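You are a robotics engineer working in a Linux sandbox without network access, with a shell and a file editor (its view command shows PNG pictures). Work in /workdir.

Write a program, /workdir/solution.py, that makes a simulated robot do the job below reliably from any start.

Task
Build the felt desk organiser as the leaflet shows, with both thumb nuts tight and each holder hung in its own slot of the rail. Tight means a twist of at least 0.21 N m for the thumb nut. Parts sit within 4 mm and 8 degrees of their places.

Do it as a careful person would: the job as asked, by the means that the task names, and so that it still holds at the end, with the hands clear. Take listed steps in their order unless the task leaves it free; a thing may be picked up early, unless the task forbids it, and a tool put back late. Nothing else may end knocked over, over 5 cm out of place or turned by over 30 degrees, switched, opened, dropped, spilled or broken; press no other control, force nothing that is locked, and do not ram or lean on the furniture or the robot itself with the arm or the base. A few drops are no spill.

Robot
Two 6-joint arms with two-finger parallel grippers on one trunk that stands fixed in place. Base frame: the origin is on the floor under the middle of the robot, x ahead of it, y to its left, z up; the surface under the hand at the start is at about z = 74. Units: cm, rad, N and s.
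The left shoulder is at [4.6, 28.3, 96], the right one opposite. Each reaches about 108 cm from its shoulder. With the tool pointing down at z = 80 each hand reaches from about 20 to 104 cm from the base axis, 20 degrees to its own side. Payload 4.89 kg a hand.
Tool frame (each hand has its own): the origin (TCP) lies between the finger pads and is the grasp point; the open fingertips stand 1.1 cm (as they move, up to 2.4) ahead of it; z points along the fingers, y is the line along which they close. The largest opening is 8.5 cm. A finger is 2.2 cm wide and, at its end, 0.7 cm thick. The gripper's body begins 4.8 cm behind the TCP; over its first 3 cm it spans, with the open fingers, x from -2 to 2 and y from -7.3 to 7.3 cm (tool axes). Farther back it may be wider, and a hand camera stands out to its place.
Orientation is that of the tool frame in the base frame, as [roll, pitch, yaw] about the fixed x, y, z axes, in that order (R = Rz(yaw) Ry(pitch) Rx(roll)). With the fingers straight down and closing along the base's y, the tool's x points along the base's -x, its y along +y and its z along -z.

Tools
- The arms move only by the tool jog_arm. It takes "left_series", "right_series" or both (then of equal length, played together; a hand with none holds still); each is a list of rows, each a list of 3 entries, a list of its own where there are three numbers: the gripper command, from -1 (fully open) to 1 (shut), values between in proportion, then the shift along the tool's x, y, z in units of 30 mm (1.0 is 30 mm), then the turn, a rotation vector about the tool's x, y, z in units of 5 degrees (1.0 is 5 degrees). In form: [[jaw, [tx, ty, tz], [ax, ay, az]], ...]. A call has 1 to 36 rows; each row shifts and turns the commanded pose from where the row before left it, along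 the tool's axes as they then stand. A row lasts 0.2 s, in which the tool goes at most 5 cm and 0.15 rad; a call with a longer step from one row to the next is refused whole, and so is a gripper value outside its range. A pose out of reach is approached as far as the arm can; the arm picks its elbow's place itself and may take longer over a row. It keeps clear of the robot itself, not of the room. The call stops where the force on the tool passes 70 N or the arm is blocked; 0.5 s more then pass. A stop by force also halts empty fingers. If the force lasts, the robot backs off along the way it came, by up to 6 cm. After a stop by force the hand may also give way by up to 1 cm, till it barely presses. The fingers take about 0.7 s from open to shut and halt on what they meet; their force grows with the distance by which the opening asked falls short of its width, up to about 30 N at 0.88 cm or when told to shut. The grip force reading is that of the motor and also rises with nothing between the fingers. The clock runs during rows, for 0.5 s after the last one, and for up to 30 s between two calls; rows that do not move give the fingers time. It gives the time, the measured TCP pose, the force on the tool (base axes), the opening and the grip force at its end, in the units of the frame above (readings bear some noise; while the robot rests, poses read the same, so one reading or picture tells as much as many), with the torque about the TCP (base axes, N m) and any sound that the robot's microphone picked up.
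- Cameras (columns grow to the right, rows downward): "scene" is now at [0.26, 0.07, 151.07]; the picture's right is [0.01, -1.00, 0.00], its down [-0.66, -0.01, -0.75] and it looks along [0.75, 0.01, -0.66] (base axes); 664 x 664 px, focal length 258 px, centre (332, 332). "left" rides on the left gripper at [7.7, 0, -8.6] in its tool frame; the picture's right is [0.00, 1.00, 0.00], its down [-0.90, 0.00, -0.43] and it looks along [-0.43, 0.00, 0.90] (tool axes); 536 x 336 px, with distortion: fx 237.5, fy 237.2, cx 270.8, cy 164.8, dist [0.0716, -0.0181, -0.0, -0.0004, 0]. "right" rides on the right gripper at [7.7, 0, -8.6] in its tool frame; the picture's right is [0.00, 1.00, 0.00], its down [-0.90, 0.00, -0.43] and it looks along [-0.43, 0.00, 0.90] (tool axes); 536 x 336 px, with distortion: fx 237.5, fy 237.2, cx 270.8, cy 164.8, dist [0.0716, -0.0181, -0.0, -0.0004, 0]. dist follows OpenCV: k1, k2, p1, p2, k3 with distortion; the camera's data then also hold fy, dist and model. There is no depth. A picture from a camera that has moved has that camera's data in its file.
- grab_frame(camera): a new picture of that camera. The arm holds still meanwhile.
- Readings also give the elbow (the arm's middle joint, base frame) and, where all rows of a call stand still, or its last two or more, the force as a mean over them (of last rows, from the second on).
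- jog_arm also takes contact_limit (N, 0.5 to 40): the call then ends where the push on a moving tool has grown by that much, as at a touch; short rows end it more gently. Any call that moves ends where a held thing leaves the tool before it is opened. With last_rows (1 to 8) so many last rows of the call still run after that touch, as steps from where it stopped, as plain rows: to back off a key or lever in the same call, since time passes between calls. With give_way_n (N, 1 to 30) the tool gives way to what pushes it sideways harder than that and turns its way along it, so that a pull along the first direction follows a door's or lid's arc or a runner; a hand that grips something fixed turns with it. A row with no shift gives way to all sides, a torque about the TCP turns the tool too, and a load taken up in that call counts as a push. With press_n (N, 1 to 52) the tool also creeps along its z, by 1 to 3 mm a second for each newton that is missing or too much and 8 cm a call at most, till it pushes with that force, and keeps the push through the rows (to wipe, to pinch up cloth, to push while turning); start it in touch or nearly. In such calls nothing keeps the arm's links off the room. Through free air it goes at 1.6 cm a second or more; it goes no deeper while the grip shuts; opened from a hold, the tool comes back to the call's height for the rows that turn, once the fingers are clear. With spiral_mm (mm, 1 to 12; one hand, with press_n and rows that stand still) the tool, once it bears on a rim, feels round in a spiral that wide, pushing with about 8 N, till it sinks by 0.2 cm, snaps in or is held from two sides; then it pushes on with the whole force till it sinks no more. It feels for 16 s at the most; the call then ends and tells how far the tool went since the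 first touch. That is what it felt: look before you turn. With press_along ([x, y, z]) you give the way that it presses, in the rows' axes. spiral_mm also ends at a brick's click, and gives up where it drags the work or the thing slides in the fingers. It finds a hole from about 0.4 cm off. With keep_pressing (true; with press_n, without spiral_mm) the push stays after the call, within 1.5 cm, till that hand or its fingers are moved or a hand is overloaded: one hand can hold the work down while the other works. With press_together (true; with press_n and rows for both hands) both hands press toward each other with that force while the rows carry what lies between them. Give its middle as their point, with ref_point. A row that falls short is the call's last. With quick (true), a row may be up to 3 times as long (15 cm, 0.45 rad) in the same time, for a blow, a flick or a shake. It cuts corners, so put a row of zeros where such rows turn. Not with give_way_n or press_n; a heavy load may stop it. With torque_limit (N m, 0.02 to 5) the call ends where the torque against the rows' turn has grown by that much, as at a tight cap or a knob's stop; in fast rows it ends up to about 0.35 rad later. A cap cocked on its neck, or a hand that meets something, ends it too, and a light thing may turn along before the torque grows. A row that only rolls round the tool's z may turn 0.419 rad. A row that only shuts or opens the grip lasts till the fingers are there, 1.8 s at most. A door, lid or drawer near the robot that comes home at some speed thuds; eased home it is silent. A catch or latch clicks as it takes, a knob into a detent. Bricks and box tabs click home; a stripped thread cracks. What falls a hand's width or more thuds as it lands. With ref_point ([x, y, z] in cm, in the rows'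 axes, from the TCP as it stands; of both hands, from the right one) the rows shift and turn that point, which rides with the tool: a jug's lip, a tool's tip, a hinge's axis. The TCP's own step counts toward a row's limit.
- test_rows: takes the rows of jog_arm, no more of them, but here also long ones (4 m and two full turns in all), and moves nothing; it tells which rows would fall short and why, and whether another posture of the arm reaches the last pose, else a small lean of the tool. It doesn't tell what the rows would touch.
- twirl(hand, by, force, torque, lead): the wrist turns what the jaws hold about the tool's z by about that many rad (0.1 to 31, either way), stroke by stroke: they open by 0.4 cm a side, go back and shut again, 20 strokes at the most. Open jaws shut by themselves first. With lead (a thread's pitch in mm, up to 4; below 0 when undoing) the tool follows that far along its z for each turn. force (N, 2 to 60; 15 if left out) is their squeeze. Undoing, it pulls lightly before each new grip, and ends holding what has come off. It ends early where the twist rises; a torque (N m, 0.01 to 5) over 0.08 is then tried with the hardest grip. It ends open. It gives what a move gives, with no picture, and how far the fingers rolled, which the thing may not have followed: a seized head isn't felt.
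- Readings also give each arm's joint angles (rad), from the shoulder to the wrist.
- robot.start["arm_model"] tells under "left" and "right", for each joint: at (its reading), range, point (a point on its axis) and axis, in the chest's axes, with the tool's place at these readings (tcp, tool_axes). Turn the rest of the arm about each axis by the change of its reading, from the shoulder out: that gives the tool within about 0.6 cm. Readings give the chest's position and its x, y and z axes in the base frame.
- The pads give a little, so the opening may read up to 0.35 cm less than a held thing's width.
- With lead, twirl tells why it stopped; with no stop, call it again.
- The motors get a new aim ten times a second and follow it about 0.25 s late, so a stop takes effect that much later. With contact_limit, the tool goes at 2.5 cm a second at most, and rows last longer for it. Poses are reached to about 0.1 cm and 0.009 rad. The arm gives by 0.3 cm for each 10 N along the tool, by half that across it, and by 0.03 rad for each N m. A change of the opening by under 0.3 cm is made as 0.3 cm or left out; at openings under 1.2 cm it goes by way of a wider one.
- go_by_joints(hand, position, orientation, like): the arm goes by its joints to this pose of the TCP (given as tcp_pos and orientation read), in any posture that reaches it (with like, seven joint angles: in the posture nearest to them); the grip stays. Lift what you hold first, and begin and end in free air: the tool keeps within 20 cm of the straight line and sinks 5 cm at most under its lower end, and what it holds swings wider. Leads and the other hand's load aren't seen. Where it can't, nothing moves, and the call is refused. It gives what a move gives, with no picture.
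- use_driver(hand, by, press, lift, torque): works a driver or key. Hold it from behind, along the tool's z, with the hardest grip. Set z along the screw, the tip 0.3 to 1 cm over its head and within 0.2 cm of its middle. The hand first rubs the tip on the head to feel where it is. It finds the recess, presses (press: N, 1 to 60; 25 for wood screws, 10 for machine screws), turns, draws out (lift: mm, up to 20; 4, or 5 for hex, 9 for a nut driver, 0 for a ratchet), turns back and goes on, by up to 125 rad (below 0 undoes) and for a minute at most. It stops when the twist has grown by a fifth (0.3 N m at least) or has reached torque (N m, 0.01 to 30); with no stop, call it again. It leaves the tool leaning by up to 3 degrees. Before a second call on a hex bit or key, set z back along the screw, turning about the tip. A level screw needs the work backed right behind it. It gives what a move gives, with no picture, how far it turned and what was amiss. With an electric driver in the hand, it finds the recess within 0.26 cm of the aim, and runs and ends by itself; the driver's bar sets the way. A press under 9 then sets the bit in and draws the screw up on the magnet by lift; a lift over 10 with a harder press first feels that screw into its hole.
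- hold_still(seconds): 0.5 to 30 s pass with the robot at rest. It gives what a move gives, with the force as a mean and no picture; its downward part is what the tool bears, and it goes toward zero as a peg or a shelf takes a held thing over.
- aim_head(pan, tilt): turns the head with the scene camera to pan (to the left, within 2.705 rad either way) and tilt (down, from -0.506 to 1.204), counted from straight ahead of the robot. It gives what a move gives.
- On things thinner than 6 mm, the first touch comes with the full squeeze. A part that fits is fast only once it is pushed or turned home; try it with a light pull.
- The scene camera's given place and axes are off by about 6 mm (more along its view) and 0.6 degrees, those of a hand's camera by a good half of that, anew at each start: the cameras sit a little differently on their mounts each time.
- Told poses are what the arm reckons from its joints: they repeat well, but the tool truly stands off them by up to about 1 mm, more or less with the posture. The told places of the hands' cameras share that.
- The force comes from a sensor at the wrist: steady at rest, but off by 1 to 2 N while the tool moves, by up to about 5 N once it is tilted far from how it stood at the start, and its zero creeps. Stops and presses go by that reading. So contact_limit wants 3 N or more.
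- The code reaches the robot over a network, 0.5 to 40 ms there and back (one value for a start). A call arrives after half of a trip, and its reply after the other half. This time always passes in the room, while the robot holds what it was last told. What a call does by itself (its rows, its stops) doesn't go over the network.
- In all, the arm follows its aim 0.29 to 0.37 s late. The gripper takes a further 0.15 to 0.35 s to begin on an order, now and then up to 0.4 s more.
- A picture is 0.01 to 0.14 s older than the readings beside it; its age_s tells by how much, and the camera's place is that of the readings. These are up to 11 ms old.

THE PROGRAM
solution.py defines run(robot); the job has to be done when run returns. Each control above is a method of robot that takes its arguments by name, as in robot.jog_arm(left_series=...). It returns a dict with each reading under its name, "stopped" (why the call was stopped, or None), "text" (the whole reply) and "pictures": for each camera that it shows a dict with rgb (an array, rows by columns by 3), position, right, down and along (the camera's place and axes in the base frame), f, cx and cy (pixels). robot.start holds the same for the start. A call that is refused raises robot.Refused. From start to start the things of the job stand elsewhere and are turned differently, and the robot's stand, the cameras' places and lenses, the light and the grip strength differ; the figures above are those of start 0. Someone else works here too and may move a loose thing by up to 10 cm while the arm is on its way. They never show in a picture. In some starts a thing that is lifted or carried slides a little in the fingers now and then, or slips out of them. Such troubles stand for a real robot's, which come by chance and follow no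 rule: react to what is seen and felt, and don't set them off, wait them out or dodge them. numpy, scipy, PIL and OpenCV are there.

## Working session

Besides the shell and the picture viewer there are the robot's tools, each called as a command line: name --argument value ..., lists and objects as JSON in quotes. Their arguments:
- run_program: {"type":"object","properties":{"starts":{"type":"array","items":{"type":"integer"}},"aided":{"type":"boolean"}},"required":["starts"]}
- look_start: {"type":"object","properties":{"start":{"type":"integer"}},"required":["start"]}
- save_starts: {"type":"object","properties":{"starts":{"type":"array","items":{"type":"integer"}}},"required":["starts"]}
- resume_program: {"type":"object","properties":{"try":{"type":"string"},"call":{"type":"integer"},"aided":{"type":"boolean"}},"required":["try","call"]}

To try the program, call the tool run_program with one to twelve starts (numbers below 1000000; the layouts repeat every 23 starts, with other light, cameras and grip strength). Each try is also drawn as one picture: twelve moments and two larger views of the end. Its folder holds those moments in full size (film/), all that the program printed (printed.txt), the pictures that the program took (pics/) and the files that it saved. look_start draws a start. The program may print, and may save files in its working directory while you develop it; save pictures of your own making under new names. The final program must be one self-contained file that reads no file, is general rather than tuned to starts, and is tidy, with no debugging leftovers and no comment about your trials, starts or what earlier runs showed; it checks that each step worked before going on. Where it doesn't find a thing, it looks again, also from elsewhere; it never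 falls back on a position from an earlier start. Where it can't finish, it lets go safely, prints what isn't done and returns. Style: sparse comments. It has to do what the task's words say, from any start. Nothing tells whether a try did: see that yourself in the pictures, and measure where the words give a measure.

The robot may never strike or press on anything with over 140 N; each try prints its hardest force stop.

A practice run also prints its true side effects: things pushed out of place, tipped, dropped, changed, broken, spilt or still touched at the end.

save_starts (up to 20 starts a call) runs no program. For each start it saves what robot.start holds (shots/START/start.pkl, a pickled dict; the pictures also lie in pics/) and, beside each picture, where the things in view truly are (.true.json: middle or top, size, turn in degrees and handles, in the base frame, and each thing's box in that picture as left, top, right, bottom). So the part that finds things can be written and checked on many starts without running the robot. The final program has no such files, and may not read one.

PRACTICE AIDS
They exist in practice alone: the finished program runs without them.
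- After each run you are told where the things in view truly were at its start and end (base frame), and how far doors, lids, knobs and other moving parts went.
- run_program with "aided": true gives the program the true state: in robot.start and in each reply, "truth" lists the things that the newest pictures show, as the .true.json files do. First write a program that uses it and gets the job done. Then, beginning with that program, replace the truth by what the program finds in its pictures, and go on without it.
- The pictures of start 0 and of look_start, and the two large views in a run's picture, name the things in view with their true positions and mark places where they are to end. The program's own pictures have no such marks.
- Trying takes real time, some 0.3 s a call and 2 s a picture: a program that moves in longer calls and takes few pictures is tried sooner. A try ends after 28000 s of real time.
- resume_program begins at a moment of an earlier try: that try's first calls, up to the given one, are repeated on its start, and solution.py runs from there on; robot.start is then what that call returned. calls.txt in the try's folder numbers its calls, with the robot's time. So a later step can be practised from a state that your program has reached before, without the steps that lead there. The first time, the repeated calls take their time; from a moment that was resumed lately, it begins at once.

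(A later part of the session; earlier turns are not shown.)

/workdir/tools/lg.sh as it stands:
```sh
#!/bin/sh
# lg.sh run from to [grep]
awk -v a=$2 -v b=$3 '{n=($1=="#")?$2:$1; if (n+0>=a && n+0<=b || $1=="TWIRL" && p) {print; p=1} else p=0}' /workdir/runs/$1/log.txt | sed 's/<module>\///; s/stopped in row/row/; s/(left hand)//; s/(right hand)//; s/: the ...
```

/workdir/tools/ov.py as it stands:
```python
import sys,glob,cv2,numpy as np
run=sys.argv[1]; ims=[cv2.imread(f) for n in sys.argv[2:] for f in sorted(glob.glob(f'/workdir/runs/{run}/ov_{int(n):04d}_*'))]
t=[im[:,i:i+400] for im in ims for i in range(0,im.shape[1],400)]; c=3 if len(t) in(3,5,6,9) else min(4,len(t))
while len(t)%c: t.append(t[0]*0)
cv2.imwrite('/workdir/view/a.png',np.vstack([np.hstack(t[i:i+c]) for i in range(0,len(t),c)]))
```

```bash
cd /workdir; f() { tools/lg.sh $1 $2 $3 | grep -v TEST | sed 's/base moved[^e]*e[^e]*err/B err/' | cut -c1-250; echo; }; f 024_start33 715 803 | grep -v -e travel -e settle; f 024_start34 668 717 | grep -v -e travel -e settle; ls runs/024_start33/ov_07*
```

```text
  715 t1603 _run_module_as_main/take r p[76.97,-34.9,84.85] F[0.1,0.5,0.4] M[-0.09,0.07,0.05] w7.6
  716 t1606 _run_module_as_main/take r p[75.64,-34.97,80.05] F[0.5,0.8,0.4] M[-0.12,0.14,0.05] w7.6
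# 717 refit pen cup n1 seen [0.43] moved [0.08,0.0,0.0] 0.0deg err[0.05,0.04,0.05] yaw90.3/91.0 tilt0.0/0
  719 t1608 take/jaws r p[75.75,-34.96,80.06] F[0.3,0.4,1.0] M[-0.09,0.08,0.04] w4.61
  720 t1610 lift/draw_out r p[75.86,-35.0,81.51] F[0.2,0.3,-0.7] M[-0.07,0.11,0.01] w4.61
# 730 refit pen cup n3 seen [0.49,0.48] moved [-0.09,0.03,0.11] 0.5deg err[-0.05,-0.0,0.1] yaw88.4/88.0 tilt0.6/0 B err[0.07,0.22,0.05] yaw88.4/88.0 tilt0.0/0 off [-0.11,-1.31,2.26] 0.6
  731 t1632 _run_module_as_main/insert r p[77.23,-18.34,85.93] F[0.5,0.1,0.3] M[-0.06,0.1,0.01] w4.61
  734 t1635 enter/feel r p[75.97,-18.29,85.87] F[0.2,0.5,-0.6] M[-0.07,0.09,0.01] w4.61
  735 t1639 enter/lower r p[75.91,-18.31,84.71] F[0.1,0.6,-0.4] M[-0.13,0.09,0.05] w4.61
  736 t1641 insert/seat_down r p[75.88,-18.31,83.89] F[1.2,0.6,0.1] M[-0.13,0.17,0.06] w4.61
# 741 refit pen cup n2 seen [0.55,0.45,0.54] moved [-0.74,0.07,-0.08] 2.9deg err[-0.74,0.13,0.04] yaw88.5/88.0 tilt2.9/1 B err[0.03,0.2,0.05] yaw88.6/88.0 tilt0.0/0 off [0.08,0.77,-0.01] 2.9
  742 t1653 give_up/draw_out r p[75.89,-18.32,86.16] F[-0.3,0.0,-0.4] M[-0.04,0.03,0.01] w4.61
# 742 PRINT the pen cup did not go down
# 742 plan pen cup right mount cost 0.8 tool z[-0.25,0.01,-0.97] x[-0.97,0.02,0.25] at [-0.1,-3.4,6.1]
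# 752 refit pen cup n3 seen [0.45,0.44,0.44] moved [0.75,-0.03,0.12] 3.2deg err[-0.04,0.1,0.12] yaw88.7/88.0 tilt3.0/3 B err[0.04,0.06,0.05] yaw88.5/88.0 tilt0.0/0 off [0.17,-2.13,2.31] 3.0
# 759 refit pen cup n3 seen [0.44,0.44,0.5] moved [-0.02,-0.03,-0.0] 0.1deg err[0.0,0.03,0.15] yaw88.3/88.0 tilt0.2/0 B err[0.05,-0.01,0.05] yaw88.5/88.0 tilt0.0/0 off [0.16,-1.37,2.12] 0.3
  760 t1680 _run_module_as_main/insert r p[77.27,-18.63,86.03] F[0.3,1.0,-0.3] M[-0.17,0.12,0.06] w4.61
  764 t1685 enter/feel r p[75.96,-18.52,85.85] F[0.3,0.4,-0.8] M[-0.07,0.11,0.0] w4.61
  765 t1688 enter/lower r p[75.97,-18.45,84.71] F[-0.8,1.2,0.8] M[-0.19,0.09,0.07] w4.61
  766 t1691 insert/seat_down r p[75.97,-18.42,83.95] F[-3.9,0.2,1.3] M[-0.05,0.14,0.01] w4.61
# 770 refit pen cup n2 seen [0.49,0.36,0.54] moved [-0.58,0.02,-0.28] 1.5deg err[-0.58,0.06,-0.16] yaw88.8/89.0 tilt1.7/1 B err[0.04,0.06,0.05] yaw88.6/89.0 tilt0.0/0 off [0.06,0.53,-0.17] 1.7
  771 t1705 give_up/draw_out r p[75.98,-18.43,86.22] F[0.5,0.4,-0.3] M[-0.08,0.14,0.01] w4.61
# 771 PRINT the pen cup did not go down
# 771 plan pen cup right mount cost 0.9 tool z[-0.25,0.0,-0.97] x[-0.97,0.03,0.25] at [-0.1,-3.4,6.2]
# 780 refit pen cup n3 seen [0.46,0.47] moved [0.64,-0.03,0.26] 0.9deg err[0.02,0.03,0.13] yaw88.3/88.0 tilt1.2/1 B err[0.02,-0.02,0.05] yaw88.5/89.0 tilt0.0/0 off [0.07,-2.01,2.39] 1.3
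# 787 refit pen cup n3 seen [0.47,0.48] moved [0.0,0.02,-0.06] 0.6deg err[-0.0,0.04,0.06] yaw88.2/88.0 tilt0.9/1 B err[0.05,-0.02,0.05] yaw88.5/89.0 tilt0.0/0 off [0.07,-1.36,2.12] 1.0
  788 t1727 _run_module_as_main/insert r p[77.15,-18.64,86.1] F[0.2,0.5,-1.0] M[-0.1,0.14,0.04] w4.61
  792 t1732 enter/feel r p[75.94,-18.57,85.91] F[0.5,1.1,-0.5] M[-0.19,0.15,0.05] w4.61
  793 t1735 enter/lower r p[75.94,-18.56,84.69] F[0.3,0.8,-0.6] M[-0.14,0.12,0.05] w4.61
  794 t1738 insert/seat_down r p[75.96,-18.56,84.03] F[0.3,0.6,-0.1] M[-0.13,0.11,0.05] w4.61
# 799 refit pen cup n2 seen [0.56,0.0,0.64] moved [-0.42,-0.01,-0.11] 3.4deg err[-0.39,0.02,0.02] yaw88.7/88.0 tilt3.3/0 B err[0.04,0.18,0.05] yaw88.5/89.0 tilt0.0/0 off [-0.19,0.3,0.06] 3.3
  800 t1750 let_go/jaws r p[75.96,-18.56,84.04] F[-0.1,0.8,0.3] M[-0.16,0.06,0.06] w5.4
  801 t1752 let_go/back_off r p[77.16,-18.66,88.88] F[-0.4,0.0,-0.3] M[-0.06,0.03,0.01] w5.4
# 803 refit pen cup n2 seen [0.44,0.44,0.46] moved [0.11,-0.01,-0.35] 0.8deg err[-0.08,0.01,0.17] yaw88.3/88.0 tilt3.5/4 B err[0.04,0.2,0.05] yaw88.6/89.0 tilt0.0/0 off [-0.22,0.22,-0.28] 3.5

# 668 refit pen cup n1 seen [0.53] moved [0.04,0.05,0.0] 0.0deg err[-0.04,-0.01,0.05] yaw0.0/0.0 tilt0.0/0
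  669 t1581 take/jaws r p[91.48,-42.77,80.94] F[0.5,0.0,0.7] M[-0.01,0.06,0.02] w4.61
  670 t1582 lift/draw_out r p[91.48,-42.78,82.41] F[0.5,0.2,-0.3] M[0.0,0.06,0.01] w4.61
# 680 refit pen cup n3 seen [0.57,0.58] moved [-0.08,-0.05,0.08] 0.5deg err[-0.07,-0.12,0.09] yaw90.6/91.0 tilt0.4/0 B err[0.06,-0.24,0.05] yaw90.3/91.0 tilt0.0/0 off [-0.14,-1.26,2.26] 0.5
  681 t1608 _run_module_as_main/insert r p[76.98,-11.65,86.95] F[0.7,0.3,0.2] M[-0.03,0.08,-0.01] w4.61
  683 t1611 enter/feel r p[75.67,-11.61,86.71] F[1.6,0.4,0.3] M[-0.05,0.11,0.02] w4.61
  684 t1614 enter/lower r p[75.69,-11.63,85.6] F[1.0,0.3,0.0] M[-0.04,0.02,0.01] w4.61
  685 t1616 insert/seat_down r p[75.71,-11.55,84.85] F[1.1,0.0,0.4] M[-0.04,0.04,0.02] w4.61
# 690 refit pen cup n2 seen [0.59,0.42,0.72] moved [-0.7,-0.09,-0.21] 1.7deg err[-0.79,-0.21,-0.09] yaw90.2/90.0 tilt1.7/0 B err[0.0,-0.25,0.05] yaw90.9/91.0 tilt0.0/0 off [-0.02,0.69,-0.11] 1.8
  691 t1628 give_up/draw_out r p[75.7,-11.53,87.16] F[0.9,0.5,-0.9] M[-0.06,0.06,0.01] w4.61
# 691 PRINT the pen cup did not go down
# 691 plan pen cup right mount cost 1.3 tool z[-0.25,-0.0,-0.97] x[-0.97,-0.0,0.25] at [0.2,-3.2,7.0]
# 701 refit pen cup n3 seen [0.61,0.51] moved [0.64,0.1,0.15] 2.5deg err[-0.06,-0.06,0.04] yaw91.2/91.0 tilt2.6/1 B err[0.08,-0.11,0.05] yaw90.8/91.0 tilt0.0/0 off [-0.05,-1.86,2.3] 2.6
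  704 t1655 _run_module_as_main/insert r p[77.09,-11.51,86.92] F[1.1,0.3,-0.1] M[-0.03,0.14,0.01] w4.61
  707 t1658 enter/feel r p[75.82,-11.55,86.82] F[0.7,0.5,-0.1] M[-0.04,0.09,0.01] w4.61
  708 t1662 enter/lower r p[75.82,-11.56,85.66] F[0.0,0.7,0.7] M[-0.08,0.06,0.02] w4.61
  709 t1664 insert/seat_down r p[75.78,-11.57,84.85] F[0.2,0.4,0.1] M[-0.04,0.06,0.02] w4.61
# 713 refit pen cup n2 seen [0.65,0.49] moved [0.02,0.0,-0.02] 0.5deg err[-0.11,-0.12,0.06] yaw90.8/91.0 tilt0.7/1 B err[0.01,-0.24,0.05] yaw90.7/91.0 tilt0.0/0 off [0.06,-0.1,0.03] 0.7
  714 t1671 let_go/jaws r p[75.78,-11.58,84.86] F[0.6,0.1,0.4] M[-0.02,0.07,0.0] w5.41
  715 t1673 let_go/back_off r p[77.03,-11.48,89.79] F[0.4,0.5,0.0] M[-0.07,0.06,-0.02] w5.41
# 717 refit pen cup n2 seen [0.54,0.52] moved [0.02,0.03,-0.34] 1.1deg err[0.2,0.02,0.12] yaw90.4/91.0 tilt1.2/4 B err[0.02,-0.11,0.05] yaw90.8/91.0 tilt0.0/0 off [-0.04,-0.1,-0.31] 1.3

runs/024_start33/ov_0700_pen_cup.jpg
runs/024_start33/ov_0706_pen_cup.jpg
runs/024_start33/ov_0714_pen_cup.jpg
runs/024_start33/ov_0717_pen_cup.jpg
runs/024_start33/ov_0730_pen_cup.jpg
runs/024_start33/ov_0741_pen_cup.jpg
runs/024_start33/ov_0752_pen_cup.jpg
runs/024_start33/ov_0759_pen_cup.jpg
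runs/024_start33/ov_0770_pen_cup.jpg
runs/024_start33/ov_0780_pen_cup.jpg
runs/024_start33/ov_0787_pen_cup.jpg
runs/024_start33/ov_0799_pen_cup.jpg
```

```bash
cd /workdir; python tools/ov.py 024_start33 730 741 770; cat dev/src/c_vision.py
```

```text
# Seeing

HUES = {"red": (2, 14), "orange": (-50, 15), "yellow": (-87, 11), "green": (-147, 14), "teal": (174, 6),
        "blue": (155, 7)}
GREYS = {"dark": (0.0, -0.25), "white": (0.1, 0.35), "metal": (-0.4, -0.1)}
CELL, CORNER, CELLS = 0.5, np.array([54.0, -72.0, TABLE + 0.1]), np.array([132, 268, 40])
RESTING = np.array([1.0, 1.0, 0.001, 1e-4, 1e-4, 0.2])
FREE = np.array([1.0, 1.0, 1.0, 0.2, 0.2, 0.2])
SHAKE = np.array([0.06, 0.06, 0.06, 0.0015, 0.0015, 0.0015])
SURE = 0.55
MOUNT = np.array([0.3, 0.3, 0.4, 0.007, 0.007, 0.007])


def ramp(value, zero, one):
    return np.clip((value - zero) / (one - zero), 0, 1)


def sample(image, u, v, how=cv2.INTER_LINEAR):
    return cv2.remap(image, np.float32(u), np.float32(v), how)


class Camera:
    """What has been learnt about a hand camera: its error of mounting and the colour it gives the table."""

    def __init__(self):
        self.error = np.zeros(6)
        self.wood = np.array([110.0, 95.0, 80.0])


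class Shot:
    def __init__(self, picture, camera, arms):
        u, _, vt = np.linalg.svd(np.array([picture[k] for k in ("right", "down", "along")], float).T)
        self.told = pose(picture["position"], u @ vt)
        self.camera, self.arms, self.shake = camera, arms, np.zeros(6)
        self.image = np.float32(picture["rgb"])
        self.focal = np.float32([picture["f"], picture.get("fy", picture["f"])])
        self.centre = np.float32([picture["cx"], picture["cy"]])
        self.lens = [float(k) for k in picture.get("dist", [0] * 5)]
        self.size = np.array(self.image.shape[1::-1])
        self.cache = {}
        self.settle()
        table = np.c_[np.mgrid[64:102:1.5, -56:30:1.5].reshape(2, -1).T, np.full(26 * 58, TABLE)]
        uv, ok = self.project(table)
        ok &= ~arms.hide(table, self.eye)
        seen = self.image[uv[ok, 1].astype(int), uv[ok, 0].astype(int)] + 4
        tone = np.log(seen[:, 0] / seen[:, 2])
        seen = seen[abs(tone - np.log(camera.wood[0] / camera.wood[2])) < 0.22]
        if len(seen) > 60:
            light = np.percentile(seen[:, 1], 55)
            camera.wood = light * np.median(seen / seen[:, 1:2], 0)
        self.wood = camera.wood

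    def settle(self):
        error = self.camera.error + self.shake
        T = self.told @ pose(error[:3], rot(error[3:]))
        self.R, self.eye = T[:3, :3], T[:3, 3]

    def project(self, points, border=2):
        c = (points - self.eye.astype(points.dtype)) @ self.R.astype(points.dtype)
        depth = np.maximum(c[..., 2], 0.5)
        x, y = c[..., 0] / depth, c[..., 1] / depth
        r = np.minimum(x * x + y * y, 2.5)
        k1, k2, p1, p2, k3 = self.lens
        g = 1 + r * (k1 + r * (k2 + r * k3))
        u = (x * g + 2 * p1 * x * y + p2 * (r + 2 * x * x)) * self.focal[0] + self.centre[0]
        v = (y * g + p1 * (r + 2 * y * y) + 2 * p2 * x * y) * self.focal[1] + self.centre[1]
        ok = (depth > 3) & (u > border) & (v > border) & (u < self.size[0] - border) & (v < self.size[1] - border)
        return np.stack([u, v], -1), ok

    def tint(self, colour):
        """For each pixel, how well it goes with a colour."""
        if colour not in self.cache:
            level = np.log((cv2.GaussianBlur(self.image, (0, 0), 0.7) + 4) / np.float32(self.wood))
            a, b, light = level[..., 0] - level[..., 1], level[..., 2] - level[..., 1], level.mean(2)
            if colour in HUES:
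                hue, width = HUES[colour]
                off = abs((np.degrees(np.arctan2(b, a)) - hue + 180) % 360 - 180)
                fit = ramp(off, width + 6, width) * ramp(np.hypot(a, b), 0.28, 0.48)
            elif colour in GREYS:
                fit = ramp(np.hypot(a + 0.15, b - 0.18), 0.16, 0.09) * ramp(light, *GREYS[colour])
            else:
                fit = ramp(np.hypot(a, b), 0.13, 0.07)
            self.cache[colour] = np.float32(fit)
        return self.cache[colour]

    def rays(self):
        uv = np.mgrid[1.5:self.size[1]:4, 1.5:self.size[0]:4][::-1].transpose(1, 2, 0)
        flat = (uv - self.centre) / self.focal
        flat /= 1 + self.lens[0] * 0.7 * dot(flat, flat)[..., None]
        return unit(np.dstack([flat, np.ones(flat.shape[:2])])) @ self.R.T

    def unblocked(self):
        """For each pixel, whether it looks past the robot's arms."""
        if "unblocked" not in self.cache:
            rays = self.rays()
            clear = ~self.arms.hide(self.eye + 45 * rays.reshape(-1, 3), self.eye, 0.05)
            self.cache["unblocked"] = cv2.resize(np.float32(clear).reshape(rays.shape[:2]), tuple(self.size))
        return self.cache["unblocked"]

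    def unexplained(self, table, known):
        """For each pixel, whether it looks at the table's top rather than past it or at a known solid."""
        rays = self.rays()
        cell = (self.eye + rays * (TABLE - self.eye[2]) / np.minimum(rays[..., 2:], -0.01) - CORNER) / CELL
        mask = cv2.resize(sample(np.float32(table), cell[..., 1], cell[..., 0]), tuple(self.size))
        for uv in self.project(known.corners())[0]:
            cv2.fillConvexPoly(mask, cv2.convexHull(np.int32(uv.round().clip(-9999, 9999))), 0.0)
        return mask


class Sighting:
    """A thing's edge samples that a shot can see, and the picture's edges within a span of pixels across each."""

    def __init__(self, shot, edges, colour, own, others, span):
        tangent = edges[:, 3:6]
        across = np.cross(tangent, unit(edges[:, :3] - shot.eye))
        points = edges[:, :3] + edges[:, 6:] * unit(across)
        uv, ok = shot.project(points, 6)
        ok &= dot(across, across) > 0.08
        for solids, grow in ((own, -0.04), (others, 0.08), (shot.arms, 0.08)):
            if ok.any():
                ok[ok] = ~solids.hide(points[ok], shot.eye, grow)
        self.shot, self.points, self.uv = shot, points[ok], uv[ok]
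        if len(self.points) >= 4:
            slope = (shot.project(self.points[:, None] + 0.01 * EYE)[0] - self.uv[:, None]) / 0.01
            self.along = unit((tangent[ok][:, None] @ slope)[:, 0])
            self.normal = self.along[:, ::-1] * (-1, 1)
            self.slope = (slope @ self.normal[..., None])[..., 0]
            self.scan(colour, span)

    def scan(self, colour, span):
        steps = np.arange(-span - 1, span + 1.01, 0.5)
        at = self.uv[:, None] + steps[:, None] * self.normal[:, None]
        profile = sum(sample(self.shot.image, *(at + k * self.along[:, None]).transpose(2, 0, 1), cv2.INTER_CUBIC)
                      for k in (-1.4, 0, 1.4)) / 3
        change = profile[:, 2:] - profile[:, :-2]
        change = np.sqrt(dot(change, change) * 100 / (profile[:, 1:-1].mean(2).clip(0) + 15))
        a, b, c, steps = change[:, :-2], change[:, 1:-1], change[:, 2:], steps[2:-2]
        power = b
        if colour in HUES:
            sides = (at[:, 2:-2] + k * self.normal[:, None] for k in (-2, 2))
            near, far = (sample(self.shot.tint(colour), *side.transpose(2, 0, 1)) for side in sides)
            power = b * (0.2 + 0.6 * np.maximum(near, far) + 1.2 * abs(near - far))
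        self.peaks = np.where((b >= a) & (b > c) & (power > 4), power, 0)
        best = np.arange(len(b)), (np.sqrt(self.peaks) * np.exp(-0.5 * (steps / (0.6 * span)) ** 2)).argmax(1)
        self.strength = self.peaks[best]
        shift = 0.25 * (a - c)[best] / np.minimum((a - 2 * b + c)[best], -1e-6)
        self.offset = np.where(self.strength > 0, steps[best[1]] + shift, 0)

    def marks(self):
        return np.exp(-(self.offset / 0.9) ** 2) * ramp(self.strength, 3, 11)

    def trust(self):
        """Weights for the samples: errors along one edge go together, and edges side by side get mixed up."""
        across, along = (abs(self.uv @ way.T - dot(self.uv, way)).T for way in (self.normal, self.along))
        parallel = abs(self.normal @ self.normal.T) > 0.98
        mixed = parallel & (along < 6) & (across > 0.35) & (across < 2.6)
        fellows = (parallel & (across < 0.35 + 0.01 * along)).sum(1)
        return np.where(mixed.any(1), 0.5, 1.0) * 8 / (fellows + 9)

    def motion(self, pivot):
        """How many pixels each sample goes across its edge for a shift, and for a turn about a pivot."""
        return np.c_[self.slope, np.cross(self.points - pivot, self.slope)]


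def sightings(thing, shots, others, span):
    edges, own = thing.edges(), thing.solids()
    found = (Sighting(shot, edges, thing.shape.colour, own, others, span) for shot in shots)
    return [sighting for sighting in found if len(sighting.points) >= 4]


def adjust(things, doubts, shots, others, spans, shake=False, calibrate=False, careful=False):
    """Fits the poses of things to the edges in the shots, and if asked the cameras' poses with them."""
    cameras = list({id(s.camera): s.camera for s in shots}.values()) if calibrate else []
    shaken = shots if shake else []
    doubts = list(doubts) + [SHAKE] * len(shaken) + [MOUNT] * len(cameras)
    stiff = block_diag(*(np.diag(d ** -2.0) if d.ndim == 1 else inv(d) for d in doubts))
    moved = np.zeros((len(things), 6))
    for span in spans:
        rows, offsets, weights = [np.zeros((0, len(stiff)))], [[]], [[]]
        for i, thing in enumerate(things):
            for seen in sightings(thing, shots, others + solids_of(things[:i] + things[i + 1:]), span):
                row = np.zeros((len(seen.points), len(stiff) // 6, 6))
                row[:, i] = seen.motion(thing.centre())
                view = -seen.motion(seen.shot.eye) @ block_diag(seen.shot.R, seen.shot.R)
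                if shake:
                    row[:, len(things) + shots.index(seen.shot)] = view
                if calibrate:
                    row[:, len(things) + len(shaken) + cameras.index(seen.shot.camera)] = view
                rows.append(row.reshape(len(row), -1))
                offsets.append(seen.offset)
                weights.append(np.minimum(seen.strength / 25, 1) * (0.25 * seen.trust() if careful else 1))
        J, offset, weight = np.vstack(rows), np.concatenate(offsets), np.concatenate(weights)
        so_far = np.concatenate([moved.ravel()] + [s.shake for s in shaken] + [c.error for c in cameras])
        step = np.zeros(len(stiff))
        for loose in (0.6, 0.3, 0.25, 0.25):
            w = weight / (1 + ((offset - J @ step) / (loose * span)) ** 2)
            step = np.linalg.solve(J.T @ (J * w[:, None]) + stiff, J.T @ (w * offset) - stiff @ so_far)
        steps = iter(step.reshape(-1, 6))
        moved += step[:moved.size].reshape(-1, 6)
        for thing in things:
            thing.move(nudged(thing.T, next(steps), thing.centre()))
        for shot in shaken:
            shot.shake = shot.shake + next(steps)
        for camera in cameras:
            camera.error = camera.error + next(steps)
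        for shot in shaken or shots * calibrate:
            shot.settle()


def support(thing, shots, others):
    """The share of the visible edge samples that the shots bear out, and how many are visible."""
    marks = np.concatenate([[]] + [seen.marks() for seen in sightings(thing, shots, others, 1.5)])
    return marks.sum() / (len(marks) + 5), len(marks)


def evidence(thing, shots, others):
    """How much the shots speak for a pose, edge by edge, and the share of its edges that they bear out."""
    found = [(seen.marks(), seen.trust()) for seen in sightings(thing, shots, others, 1.5)]
    marks, weights = np.hstack([np.zeros((2, 0))] + found)
    return weights @ (marks - 0.3), weights @ marks / (weights.sum() + 2)


def surprise(steps):
    return 2 * np.log1p(2 * dot(steps, steps))


def candidates(thing, spread, shots, others, count=4, span=36):
    """Steps from the believed pose, in units of the spread, that lay many samples on edges."""
    found = sightings(thing, shots, others, span)
    if not found:
        return []
    J = np.vstack([seen.motion(thing.centre()) for seen in found]) @ spread
    weights = np.concatenate([seen.trust() for seen in found])
    marks = np.float32(ramp(np.vstack([seen.peaks for seen in found]), 3, 11))
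    steps = RNG.standard_t(3, (2000, 6)) * (RNG.random((2000, 6)) < 0.6) * 1.5
    for blur, size in ((5, 0.6), (3.5, 0.4), (2.5, 0.2), (1.6, 0.1), (1.3, 0)):
        spreadout = np.minimum(cv2.GaussianBlur(marks, (31, 1), blur) * 2.5 * blur, 1)
        spreadout -= 0.5 * cv2.blur(spreadout, (41, 1))
        index = np.clip(2 * (steps @ J.T + span) + 0.5, 0, 4 * span).astype(int)
        value = spreadout[np.arange(len(J)), index] @ weights - surprise(steps)
        steps = steps[np.argsort(0.6 * ranks(steps.round() @ 9.0 ** np.arange(6), value) - value)[:100]]
        if size:
            kicks = RNG.standard_t(3, (900, 6)) * (RNG.random((900, 6)) < 0.4) * size
            steps = np.vstack([steps, np.tile(steps, (9, 1)) + kicks])
    chosen = []
    for step in steps:
        if all(abs(J @ (step - other)).max() > 3 for other in chosen):
            chosen.append(step)
    return chosen[:count]


def track(thing, spread, shots, others):
    """The likeliest pose near the believed one, and its support. A column of spread is a likely error."""
    options = []
    for start in [np.zeros(6)] + candidates(thing, spread, shots, others):
        trial = thing.copy_at(nudged(thing.T, spread @ start, thing.centre()))
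        spans = (3, 2, 2) if start.any() else (5, 3, 2, 2)
        adjust([trial], [spread @ spread.T], shots, others, spans, careful=True)
        step = np.linalg.solve(spread, np.r_[trial.centre() - thing.centre(), rotvec(trial.T @ inv(thing.T))])
        weight, share = evidence(trial, shots, others)
        options.append((weight - surprise(step), share, trial.T))
    return max(options, key=lambda option: option[0])[1:]


def skin(shape, R, count=90):
    """Points that show the shape's colour when it is turned by R, and points just beside it that do not."""
    rng, solids = np.random.default_rng(1), shape.solids
    half = solids.size[:, :3] + 0.75 * solids.size[:, 3:]
    faces = half.prod(1)[:, None] / half
    area = (faces * (1 if shape.colour in HUES else abs(R[2]) + 1e-4)).ravel()
    box, axis = np.divmod(rng.choice(len(area), 12 * count, p=area / area.sum()), 3)
    spot = rng.uniform(-1, 1, (len(box), 3))
    spot[np.arange(len(box)), axis] = rng.choice((-1, 1), len(box)) if shape.colour in HUES else np.sign(R[2, axis])
    points = solids.T[box, :3, 3] + spot * np.maximum(half[box] - 0.1, 0)
    beside = points + np.c_[unit(rng.normal(size=(len(box), 2))) * 1.3, np.zeros(len(box))] @ R
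    level, level_beside = points @ R[:2].T, beside @ R[:2].T
    clear = norm(level_beside[:, None] - level[:400], axis=2).min(1) > 0.8
    return points[:count], np.resize(beside[clear], (count // 2, 3))


def colour_match(thing, shots, others):
    points = carry(thing.T, skin(thing.shape, thing.T[:3, :3])[0])
    marks = [[]]
    for shot in shots:
        uv, ok = shot.project(points)
        ok &= ~(others + shot.arms).hide(points, shot.eye, 0.1)
        marks.append(shot.tint(thing.shape.colour)[uv[ok, 1].round().astype(int), uv[ok, 0].round().astype(int)])
    marks = np.concatenate(marks)
    return marks.sum() / (len(marks) + 1)


def colour_covered(thing, shots):
    """How much of the colour around the thing lies within its outline."""
    inside, total = 0.0, 1.0
    for shot in shots:
        uv, ok = shot.project(thing.solids().corners())
        if ok.any():
            low = np.maximum(uv.min((0, 1)) - 7, 0).astype(int)
            high = np.minimum(uv.max((0, 1)) + 8, shot.size).astype(int)
            tint = shot.tint(thing.shape.colour)[low[1]:high[1], low[0]:high[0]] > 0.7
            outline = np.zeros(tint.shape, np.uint8)
            for corners in np.int32(((uv - low) * 16).clip(-99999, 99999)):
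                cv2.fillConvexPoly(outline, cv2.convexHull(corners), 1, shift=4)
            inside, total = inside + (tint * outline).sum(), total + tint.sum()
    return inside / total


class Space:
    """A grid over the table that tells how far the shots agree on a colour at each place."""

    def __init__(self, shots, table=None):
        self.shots = shots
        self.points = np.indices(CELLS, np.float32).reshape(3, -1).T * np.float32(CELL) + np.float32(CORNER)
        self.maps = np.empty((len(shots), CELLS[0], CELLS[1] * CELLS[2], 2), np.int16)
        self.project()
        self.table = self.table_top() if table is None else table

    def project(self):
        for shot, maps in zip(self.shots, self.maps):
            for sheet, uv in zip(self.points.reshape(CELLS[0], -1, 3), maps):
                uv[:] = shot.project(sheet)[0].clip(-9, 999).round()
        self.seen = self.gather(shot.unblocked() for shot in self.shots) + 0.4

    def gather(self, images):
        return sum(cv2.remap(image, uv, None, cv2.INTER_NEAREST) for image, uv in zip(images, self.maps)).ravel()

    def ground(self, colour):
        return (self.gather(s.tint(colour) * s.unblocked() for s in self.shots) / self.seen).reshape(CELLS)[..., 0]

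    def table_top(self):
        wood = cv2.morphologyEx(np.uint8(self.ground("wood") > 0.6), cv2.MORPH_OPEN, np.ones((3, 3)))
        _, labels, stats, _ = cv2.connectedComponentsWithStats(wood)
        wood = np.uint8(labels == 1 + stats[1:, cv2.CC_STAT_AREA].argmax())
        box = cv2.boxPoints(cv2.minAreaRect(cv2.findNonZero(wood)))
        return cv2.fillConvexPoly(0 * wood, np.int32(box.round()), 1)

    def leaflets(self):
        """The poses of the leaflets, each from the long line where its foot meets the table."""
        white, found = cv2.morphologyEx(self.ground("metal"), cv2.MORPH_CLOSE, np.ones((3, 3))), []
        x, y = np.mgrid[-50:51, -50:51] * CELL
        yaws, responses = np.radians(np.arange(-36, 37, 2)), []
        for yaw in yaws:
            behind, along = x * np.cos(yaw) + y * np.sin(yaw), abs(y * np.cos(yaw) - x * np.sin(yaw))
            kernel = 2.0 * ((behind > 0) & (behind < 4) & (along < 21)) - ((abs(behind) < 4) & (along < 24))
            responses.append(cv2.filter2D(white, -1, np.float32(kernel), borderType=cv2.BORDER_REPLICATE))
        responses = np.array(responses) * self.table * (CORNER[0] + CELL * np.arange(CELLS[0]) > 90)[:, None]
        while responses.max() > 220:
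            turn, *cell = np.unravel_index(responses.argmax(), responses.shape)
            foot = np.r_[CORNER[:2] + CELL * np.array(cell), TABLE]
            found.append(pose(foot, rot((yaws[turn] - np.pi / 2) * Z) @ about(X, -27)))
            responses[..., max(0, cell[1] - 76):cell[1] + 76] = 0
        return found

    def agreement(self, colour, things):
        alike = solids_of(t for t in things if t.shape is LEAFLET or colour in GREYS and t.shape.colour in GREYS)
        share = self.gather(s.tint(colour) * s.unblocked() * (0.5 + 0.5 * s.unexplained(self.table, alike))
                            for s in self.shots) / self.seen
        cells = np.flatnonzero(share > 0.2)
        share[cells[solids_of(things).contain(self.points[cells])]] = 0.2
        return (share.reshape(CELLS) ** 2 * self.table[..., None]).ravel()

    def propose(self, shape, things, count, leaning=False):
        """Likely poses of a shape, found by letting many guesses climb the colour's agreement."""
        share = self.agreement(shape.colour, things)
        if share.max() < 0.1:
            return []
        cells = np.flatnonzero(share > 0.3 * share.max())
        crowd = cv2.blur(np.float32(share.reshape(CELLS) ** 2).sum(2), (15, 15)).ravel()
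        chance = share[cells] ** 2 / np.sqrt(crowd[cells // CELLS[2]] + 0.02)
        rests = shape.rests
        if leaning:
            rests = pose(R=Rotation.random(60, random_state=RNG).as_matrix())
            rests[:30, :3, :3] = rot(RNG.normal(size=(30, 3)) * 0.25) @ RNG.choice(shape.rests, 30)[:, :3, :3]
        skins = np.float32([np.vstack(skin(shape, T[:3, :3], 60)) for T in rests])
        weights = np.r_[np.full(60, 1 / 60), np.full(30, -0.8 / 30)]
        strides = np.array([CELLS[1] * CELLS[2], CELLS[2], 1])

        def score(T, kind):
            index = ((carry(np.float32(T), skins[kind]) - np.float32(CORNER)) / CELL + 0.5).astype(int)
            return share[np.clip(index, 0, CELLS - 1) @ strides] @ weights

        def grounded(T, raised):
            low = shape.solids.at(T).lowest() - TABLE
            T[:, 2, 3] += np.clip(low, 0, np.where(raised, 19 if leaning else 2.2, 0)) - low
            return T

        n = 12000
        kind, raised = RNG.integers(len(rests), size=n), RNG.random(n) < (0.7 if leaning else 0.35)
        T = pose(R=about(Z, RNG.uniform(0, 360, n))) @ rests[kind]
        anchor = carry(T, skins[kind, RNG.integers(60, size=n)][:, None])[:, 0]
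        T[:, :3, 3] += self.points[RNG.choice(cells, n, p=chance / chance.sum())] - anchor
        T = grounded(T, raised)
        value = score(T, kind)
        swing = np.array([1, 1, 0.6, leaning / shape.radius, leaning / shape.radius, 1 / shape.radius])
        for keep, rounds, size in ((900, 14, 1.2), (300, 20, 0.7), (160, 30, 0.3)):
            region = place(T, shape.middle)[:, :2] // 12 @ (1, 50)
            crowding = ranks(2 * kind + raised, value) + 2 * ranks(region, value)
            chosen = np.argsort(crowding * 0.4 / keep - value)[:keep]
            T, kind, raised, value = T[chosen], kind[chosen], raised[chosen], value[chosen]
            for _ in range(rounds):
                step = RNG.normal(size=(keep, 6)) * swing * size * (RNG.random((keep, 6)) < 0.6)
                step[:, :2] += T[:, :2, 0] * RNG.normal(size=(keep, 1)) * size * shape.radius / 12
                trial = grounded(nudged(T, step, place(T, shape.middle)), raised)
                trial_value = score(trial, kind)
                better = trial_value > value
                T[better], value[better] = trial[better], trial_value[better]
        found, values = [], []
        for i in np.argsort(-value):
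            if value[i] > 0.3 * value.max() and is_new(shape, T[i], found, 1.0, 25):
                values.append(value[i] - 0.04 * sum(apart(T[i], U, shape.middle)[0] < 6 for U in found))
                found.append(T[i])
        return [found[i] for i in np.argsort(values)[::-1][:count]]


def ranks(groups, value):
    """Each value's place within its group, from the top."""
    order = np.lexsort((-value, groups))
    rank = np.empty(len(order))
    rank[order] = np.arange(len(order)) - np.searchsorted(groups[order], groups[order])
    return rank


def is_new(shape, T, known, distance, angle):
    if not known:
        return True
    off, turn = apart((T @ shape.twins)[:, None], np.array(known), shape.middle)
    return not ((off < distance) & (turn < angle)).any()


def levelled(shape, T):
    """The nearest pose in which the shape lies level, and how many degrees that is away."""
    ups = (shape.twins[:, None, :3, :3] @ shape.rests[:, 2, :3, None]).reshape(-1, 3)
    up = T[:3, :3] @ ups[np.argmax(ups @ T[2, :3])]
    angle = np.arccos(min(up[2], 1))
    return nudged(T, np.r_[0, 0, 0, unit(np.cross(up, Z)) * angle], place(T, shape.middle)), np.degrees(angle)


def at_height(shape, T, height):
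    return pose((TABLE + height - shape.solids.at(T).lowest()) * Z) @ T


def doubt_of(thing):
    """How freely a fit may move the thing: if it lies level it stays level, and on the table it stays there."""
    T, angle = levelled(thing.shape, thing.T)
    if angle > 0.7:
        return FREE
    raised = thing.lowest() > TABLE + 0.25
    thing.move(T if raised else at_height(thing.shape, T, 0))
    return RESTING + [0, 0, 0.5 * raised, 0, 0, 0]


def merit(thing, shots, others):
    if others.contain(carry(thing.T, thing.shape.filling)).mean() > 0.3 or thing.lowest() < TABLE - 0.5:
        return 0.0
    share, count = support(thing, shots, others)
    value = share * count / (count + 15) * (0.4 + 0.6 * ramp(colour_match(thing, shots, others), 0.1, 0.7))
    if thing.shape.colour in HUES:
        value *= 0.5 + 0.5 * colour_covered(thing, shots) ** 4
    upright = (thing.T @ thing.shape.twins)[:, 2, 2].max() > 0.9
    return value if upright else 0.92 * value


def best_shots(thing, shots, count=6):
    """The shots that show most of the thing from nearest."""
    points = carry(thing.T, thing.shape.edges[::8, :3])

    def worth(shot):
        uv, ok = shot.project(points)
        return shot.unblocked()[uv[ok, 1].astype(int), uv[ok, 0].astype(int)].sum() / norm(shot.eye - thing.centre())

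    return shots if len(shots) <= count else sorted(shots, key=worth)[-count:]


def best_fit(shape, guesses, shots, others, doubt=None, spans=(5, 3, 2)):
    """Each guess fitted to the edges, as (merit, pose) with the best first."""
    results = []
    for T in guesses:
        trial = Thing("", shape, T)
        useful = best_shots(trial, shots)
        adjust([trial], [doubt_of(trial) if doubt is None else doubt], useful, others, spans)
        results.append((merit(trial, useful, others), trial.T))
    return sorted(results, key=lambda r: -r[0])


def lookalikes(shape, T):
    """The poses that fill nearly the same space as T."""
    extent = np.ptp(shape.corners, axis=0)
    turns = [R for R in Rotation.create_group("O").as_matrix().round()
             if abs(abs(R) @ extent - extent).max() < 1.45]
    found = [T]
    for other in T @ shape.turned(turns):
        if is_new(shape, other, found, 9, 20):
            found.append(other)
    return found + [T @ pose(X * d) for d in (-1.4, -0.7, 0.7, 1.4) if shape.radius > 12]


def jiggled(shape, T, size, leaning=False):
    swing = np.array([1, 1, leaning, leaning / shape.radius, leaning / shape.radius, 1 / max(shape.radius, 3)])
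    return nudged(T, RNG.normal(size=6) * swing * size, place(T, shape.middle))


def polish(shape, guesses, shots, others, leaning=False):
    """The best of the guesses and of its lookalikes, with its merit."""
    doubt = FREE if leaning else None
    results = best_fit(shape, guesses, shots, others, doubt)
    for attempt in range(4):
        best = results[0][1]
        guesses = lookalikes(shape, best)
        if not leaning:
            height = shape.solids.at(best).lowest() - TABLE
            level = [T for T, angle in (levelled(shape, T) for T in guesses) if angle < 30]
            guesses = [at_height(shape, T, h) for T in level for h in ((0, height) if height > 0.25 else (0,))]
            guesses += [pose(d * Z) @ best for d in (-0.5, 0.5, 1) if height + d > 0.3]
        if attempt:
            guesses = [jiggled(shape, T, 0.3, leaning) for T in guesses * (1 + 8 // len(guesses))]
        results = sorted(results + best_fit(shape, guesses, shots, others, doubt), key=lambda r: -r[0])
        if results[0][0] > SURE and not is_new(shape, results[0][1], [best], 0.25, 5):
            break
    on_table = [r for r in results if shape.solids.at(r[1]).lowest() < TABLE + 0.25 and r[0] > 0.95 * results[0][0]]
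    return (on_table or results)[0]


def search(shape, space, things, leaning=False):
    """The best pose for a shape anywhere in the space, among other things, with its merit."""
    guesses = space.propose(shape, things, 14, leaning)
    return polish(shape, guesses, space.shots, solids_of(things), leaning) if guesses else (0.0, None)
```

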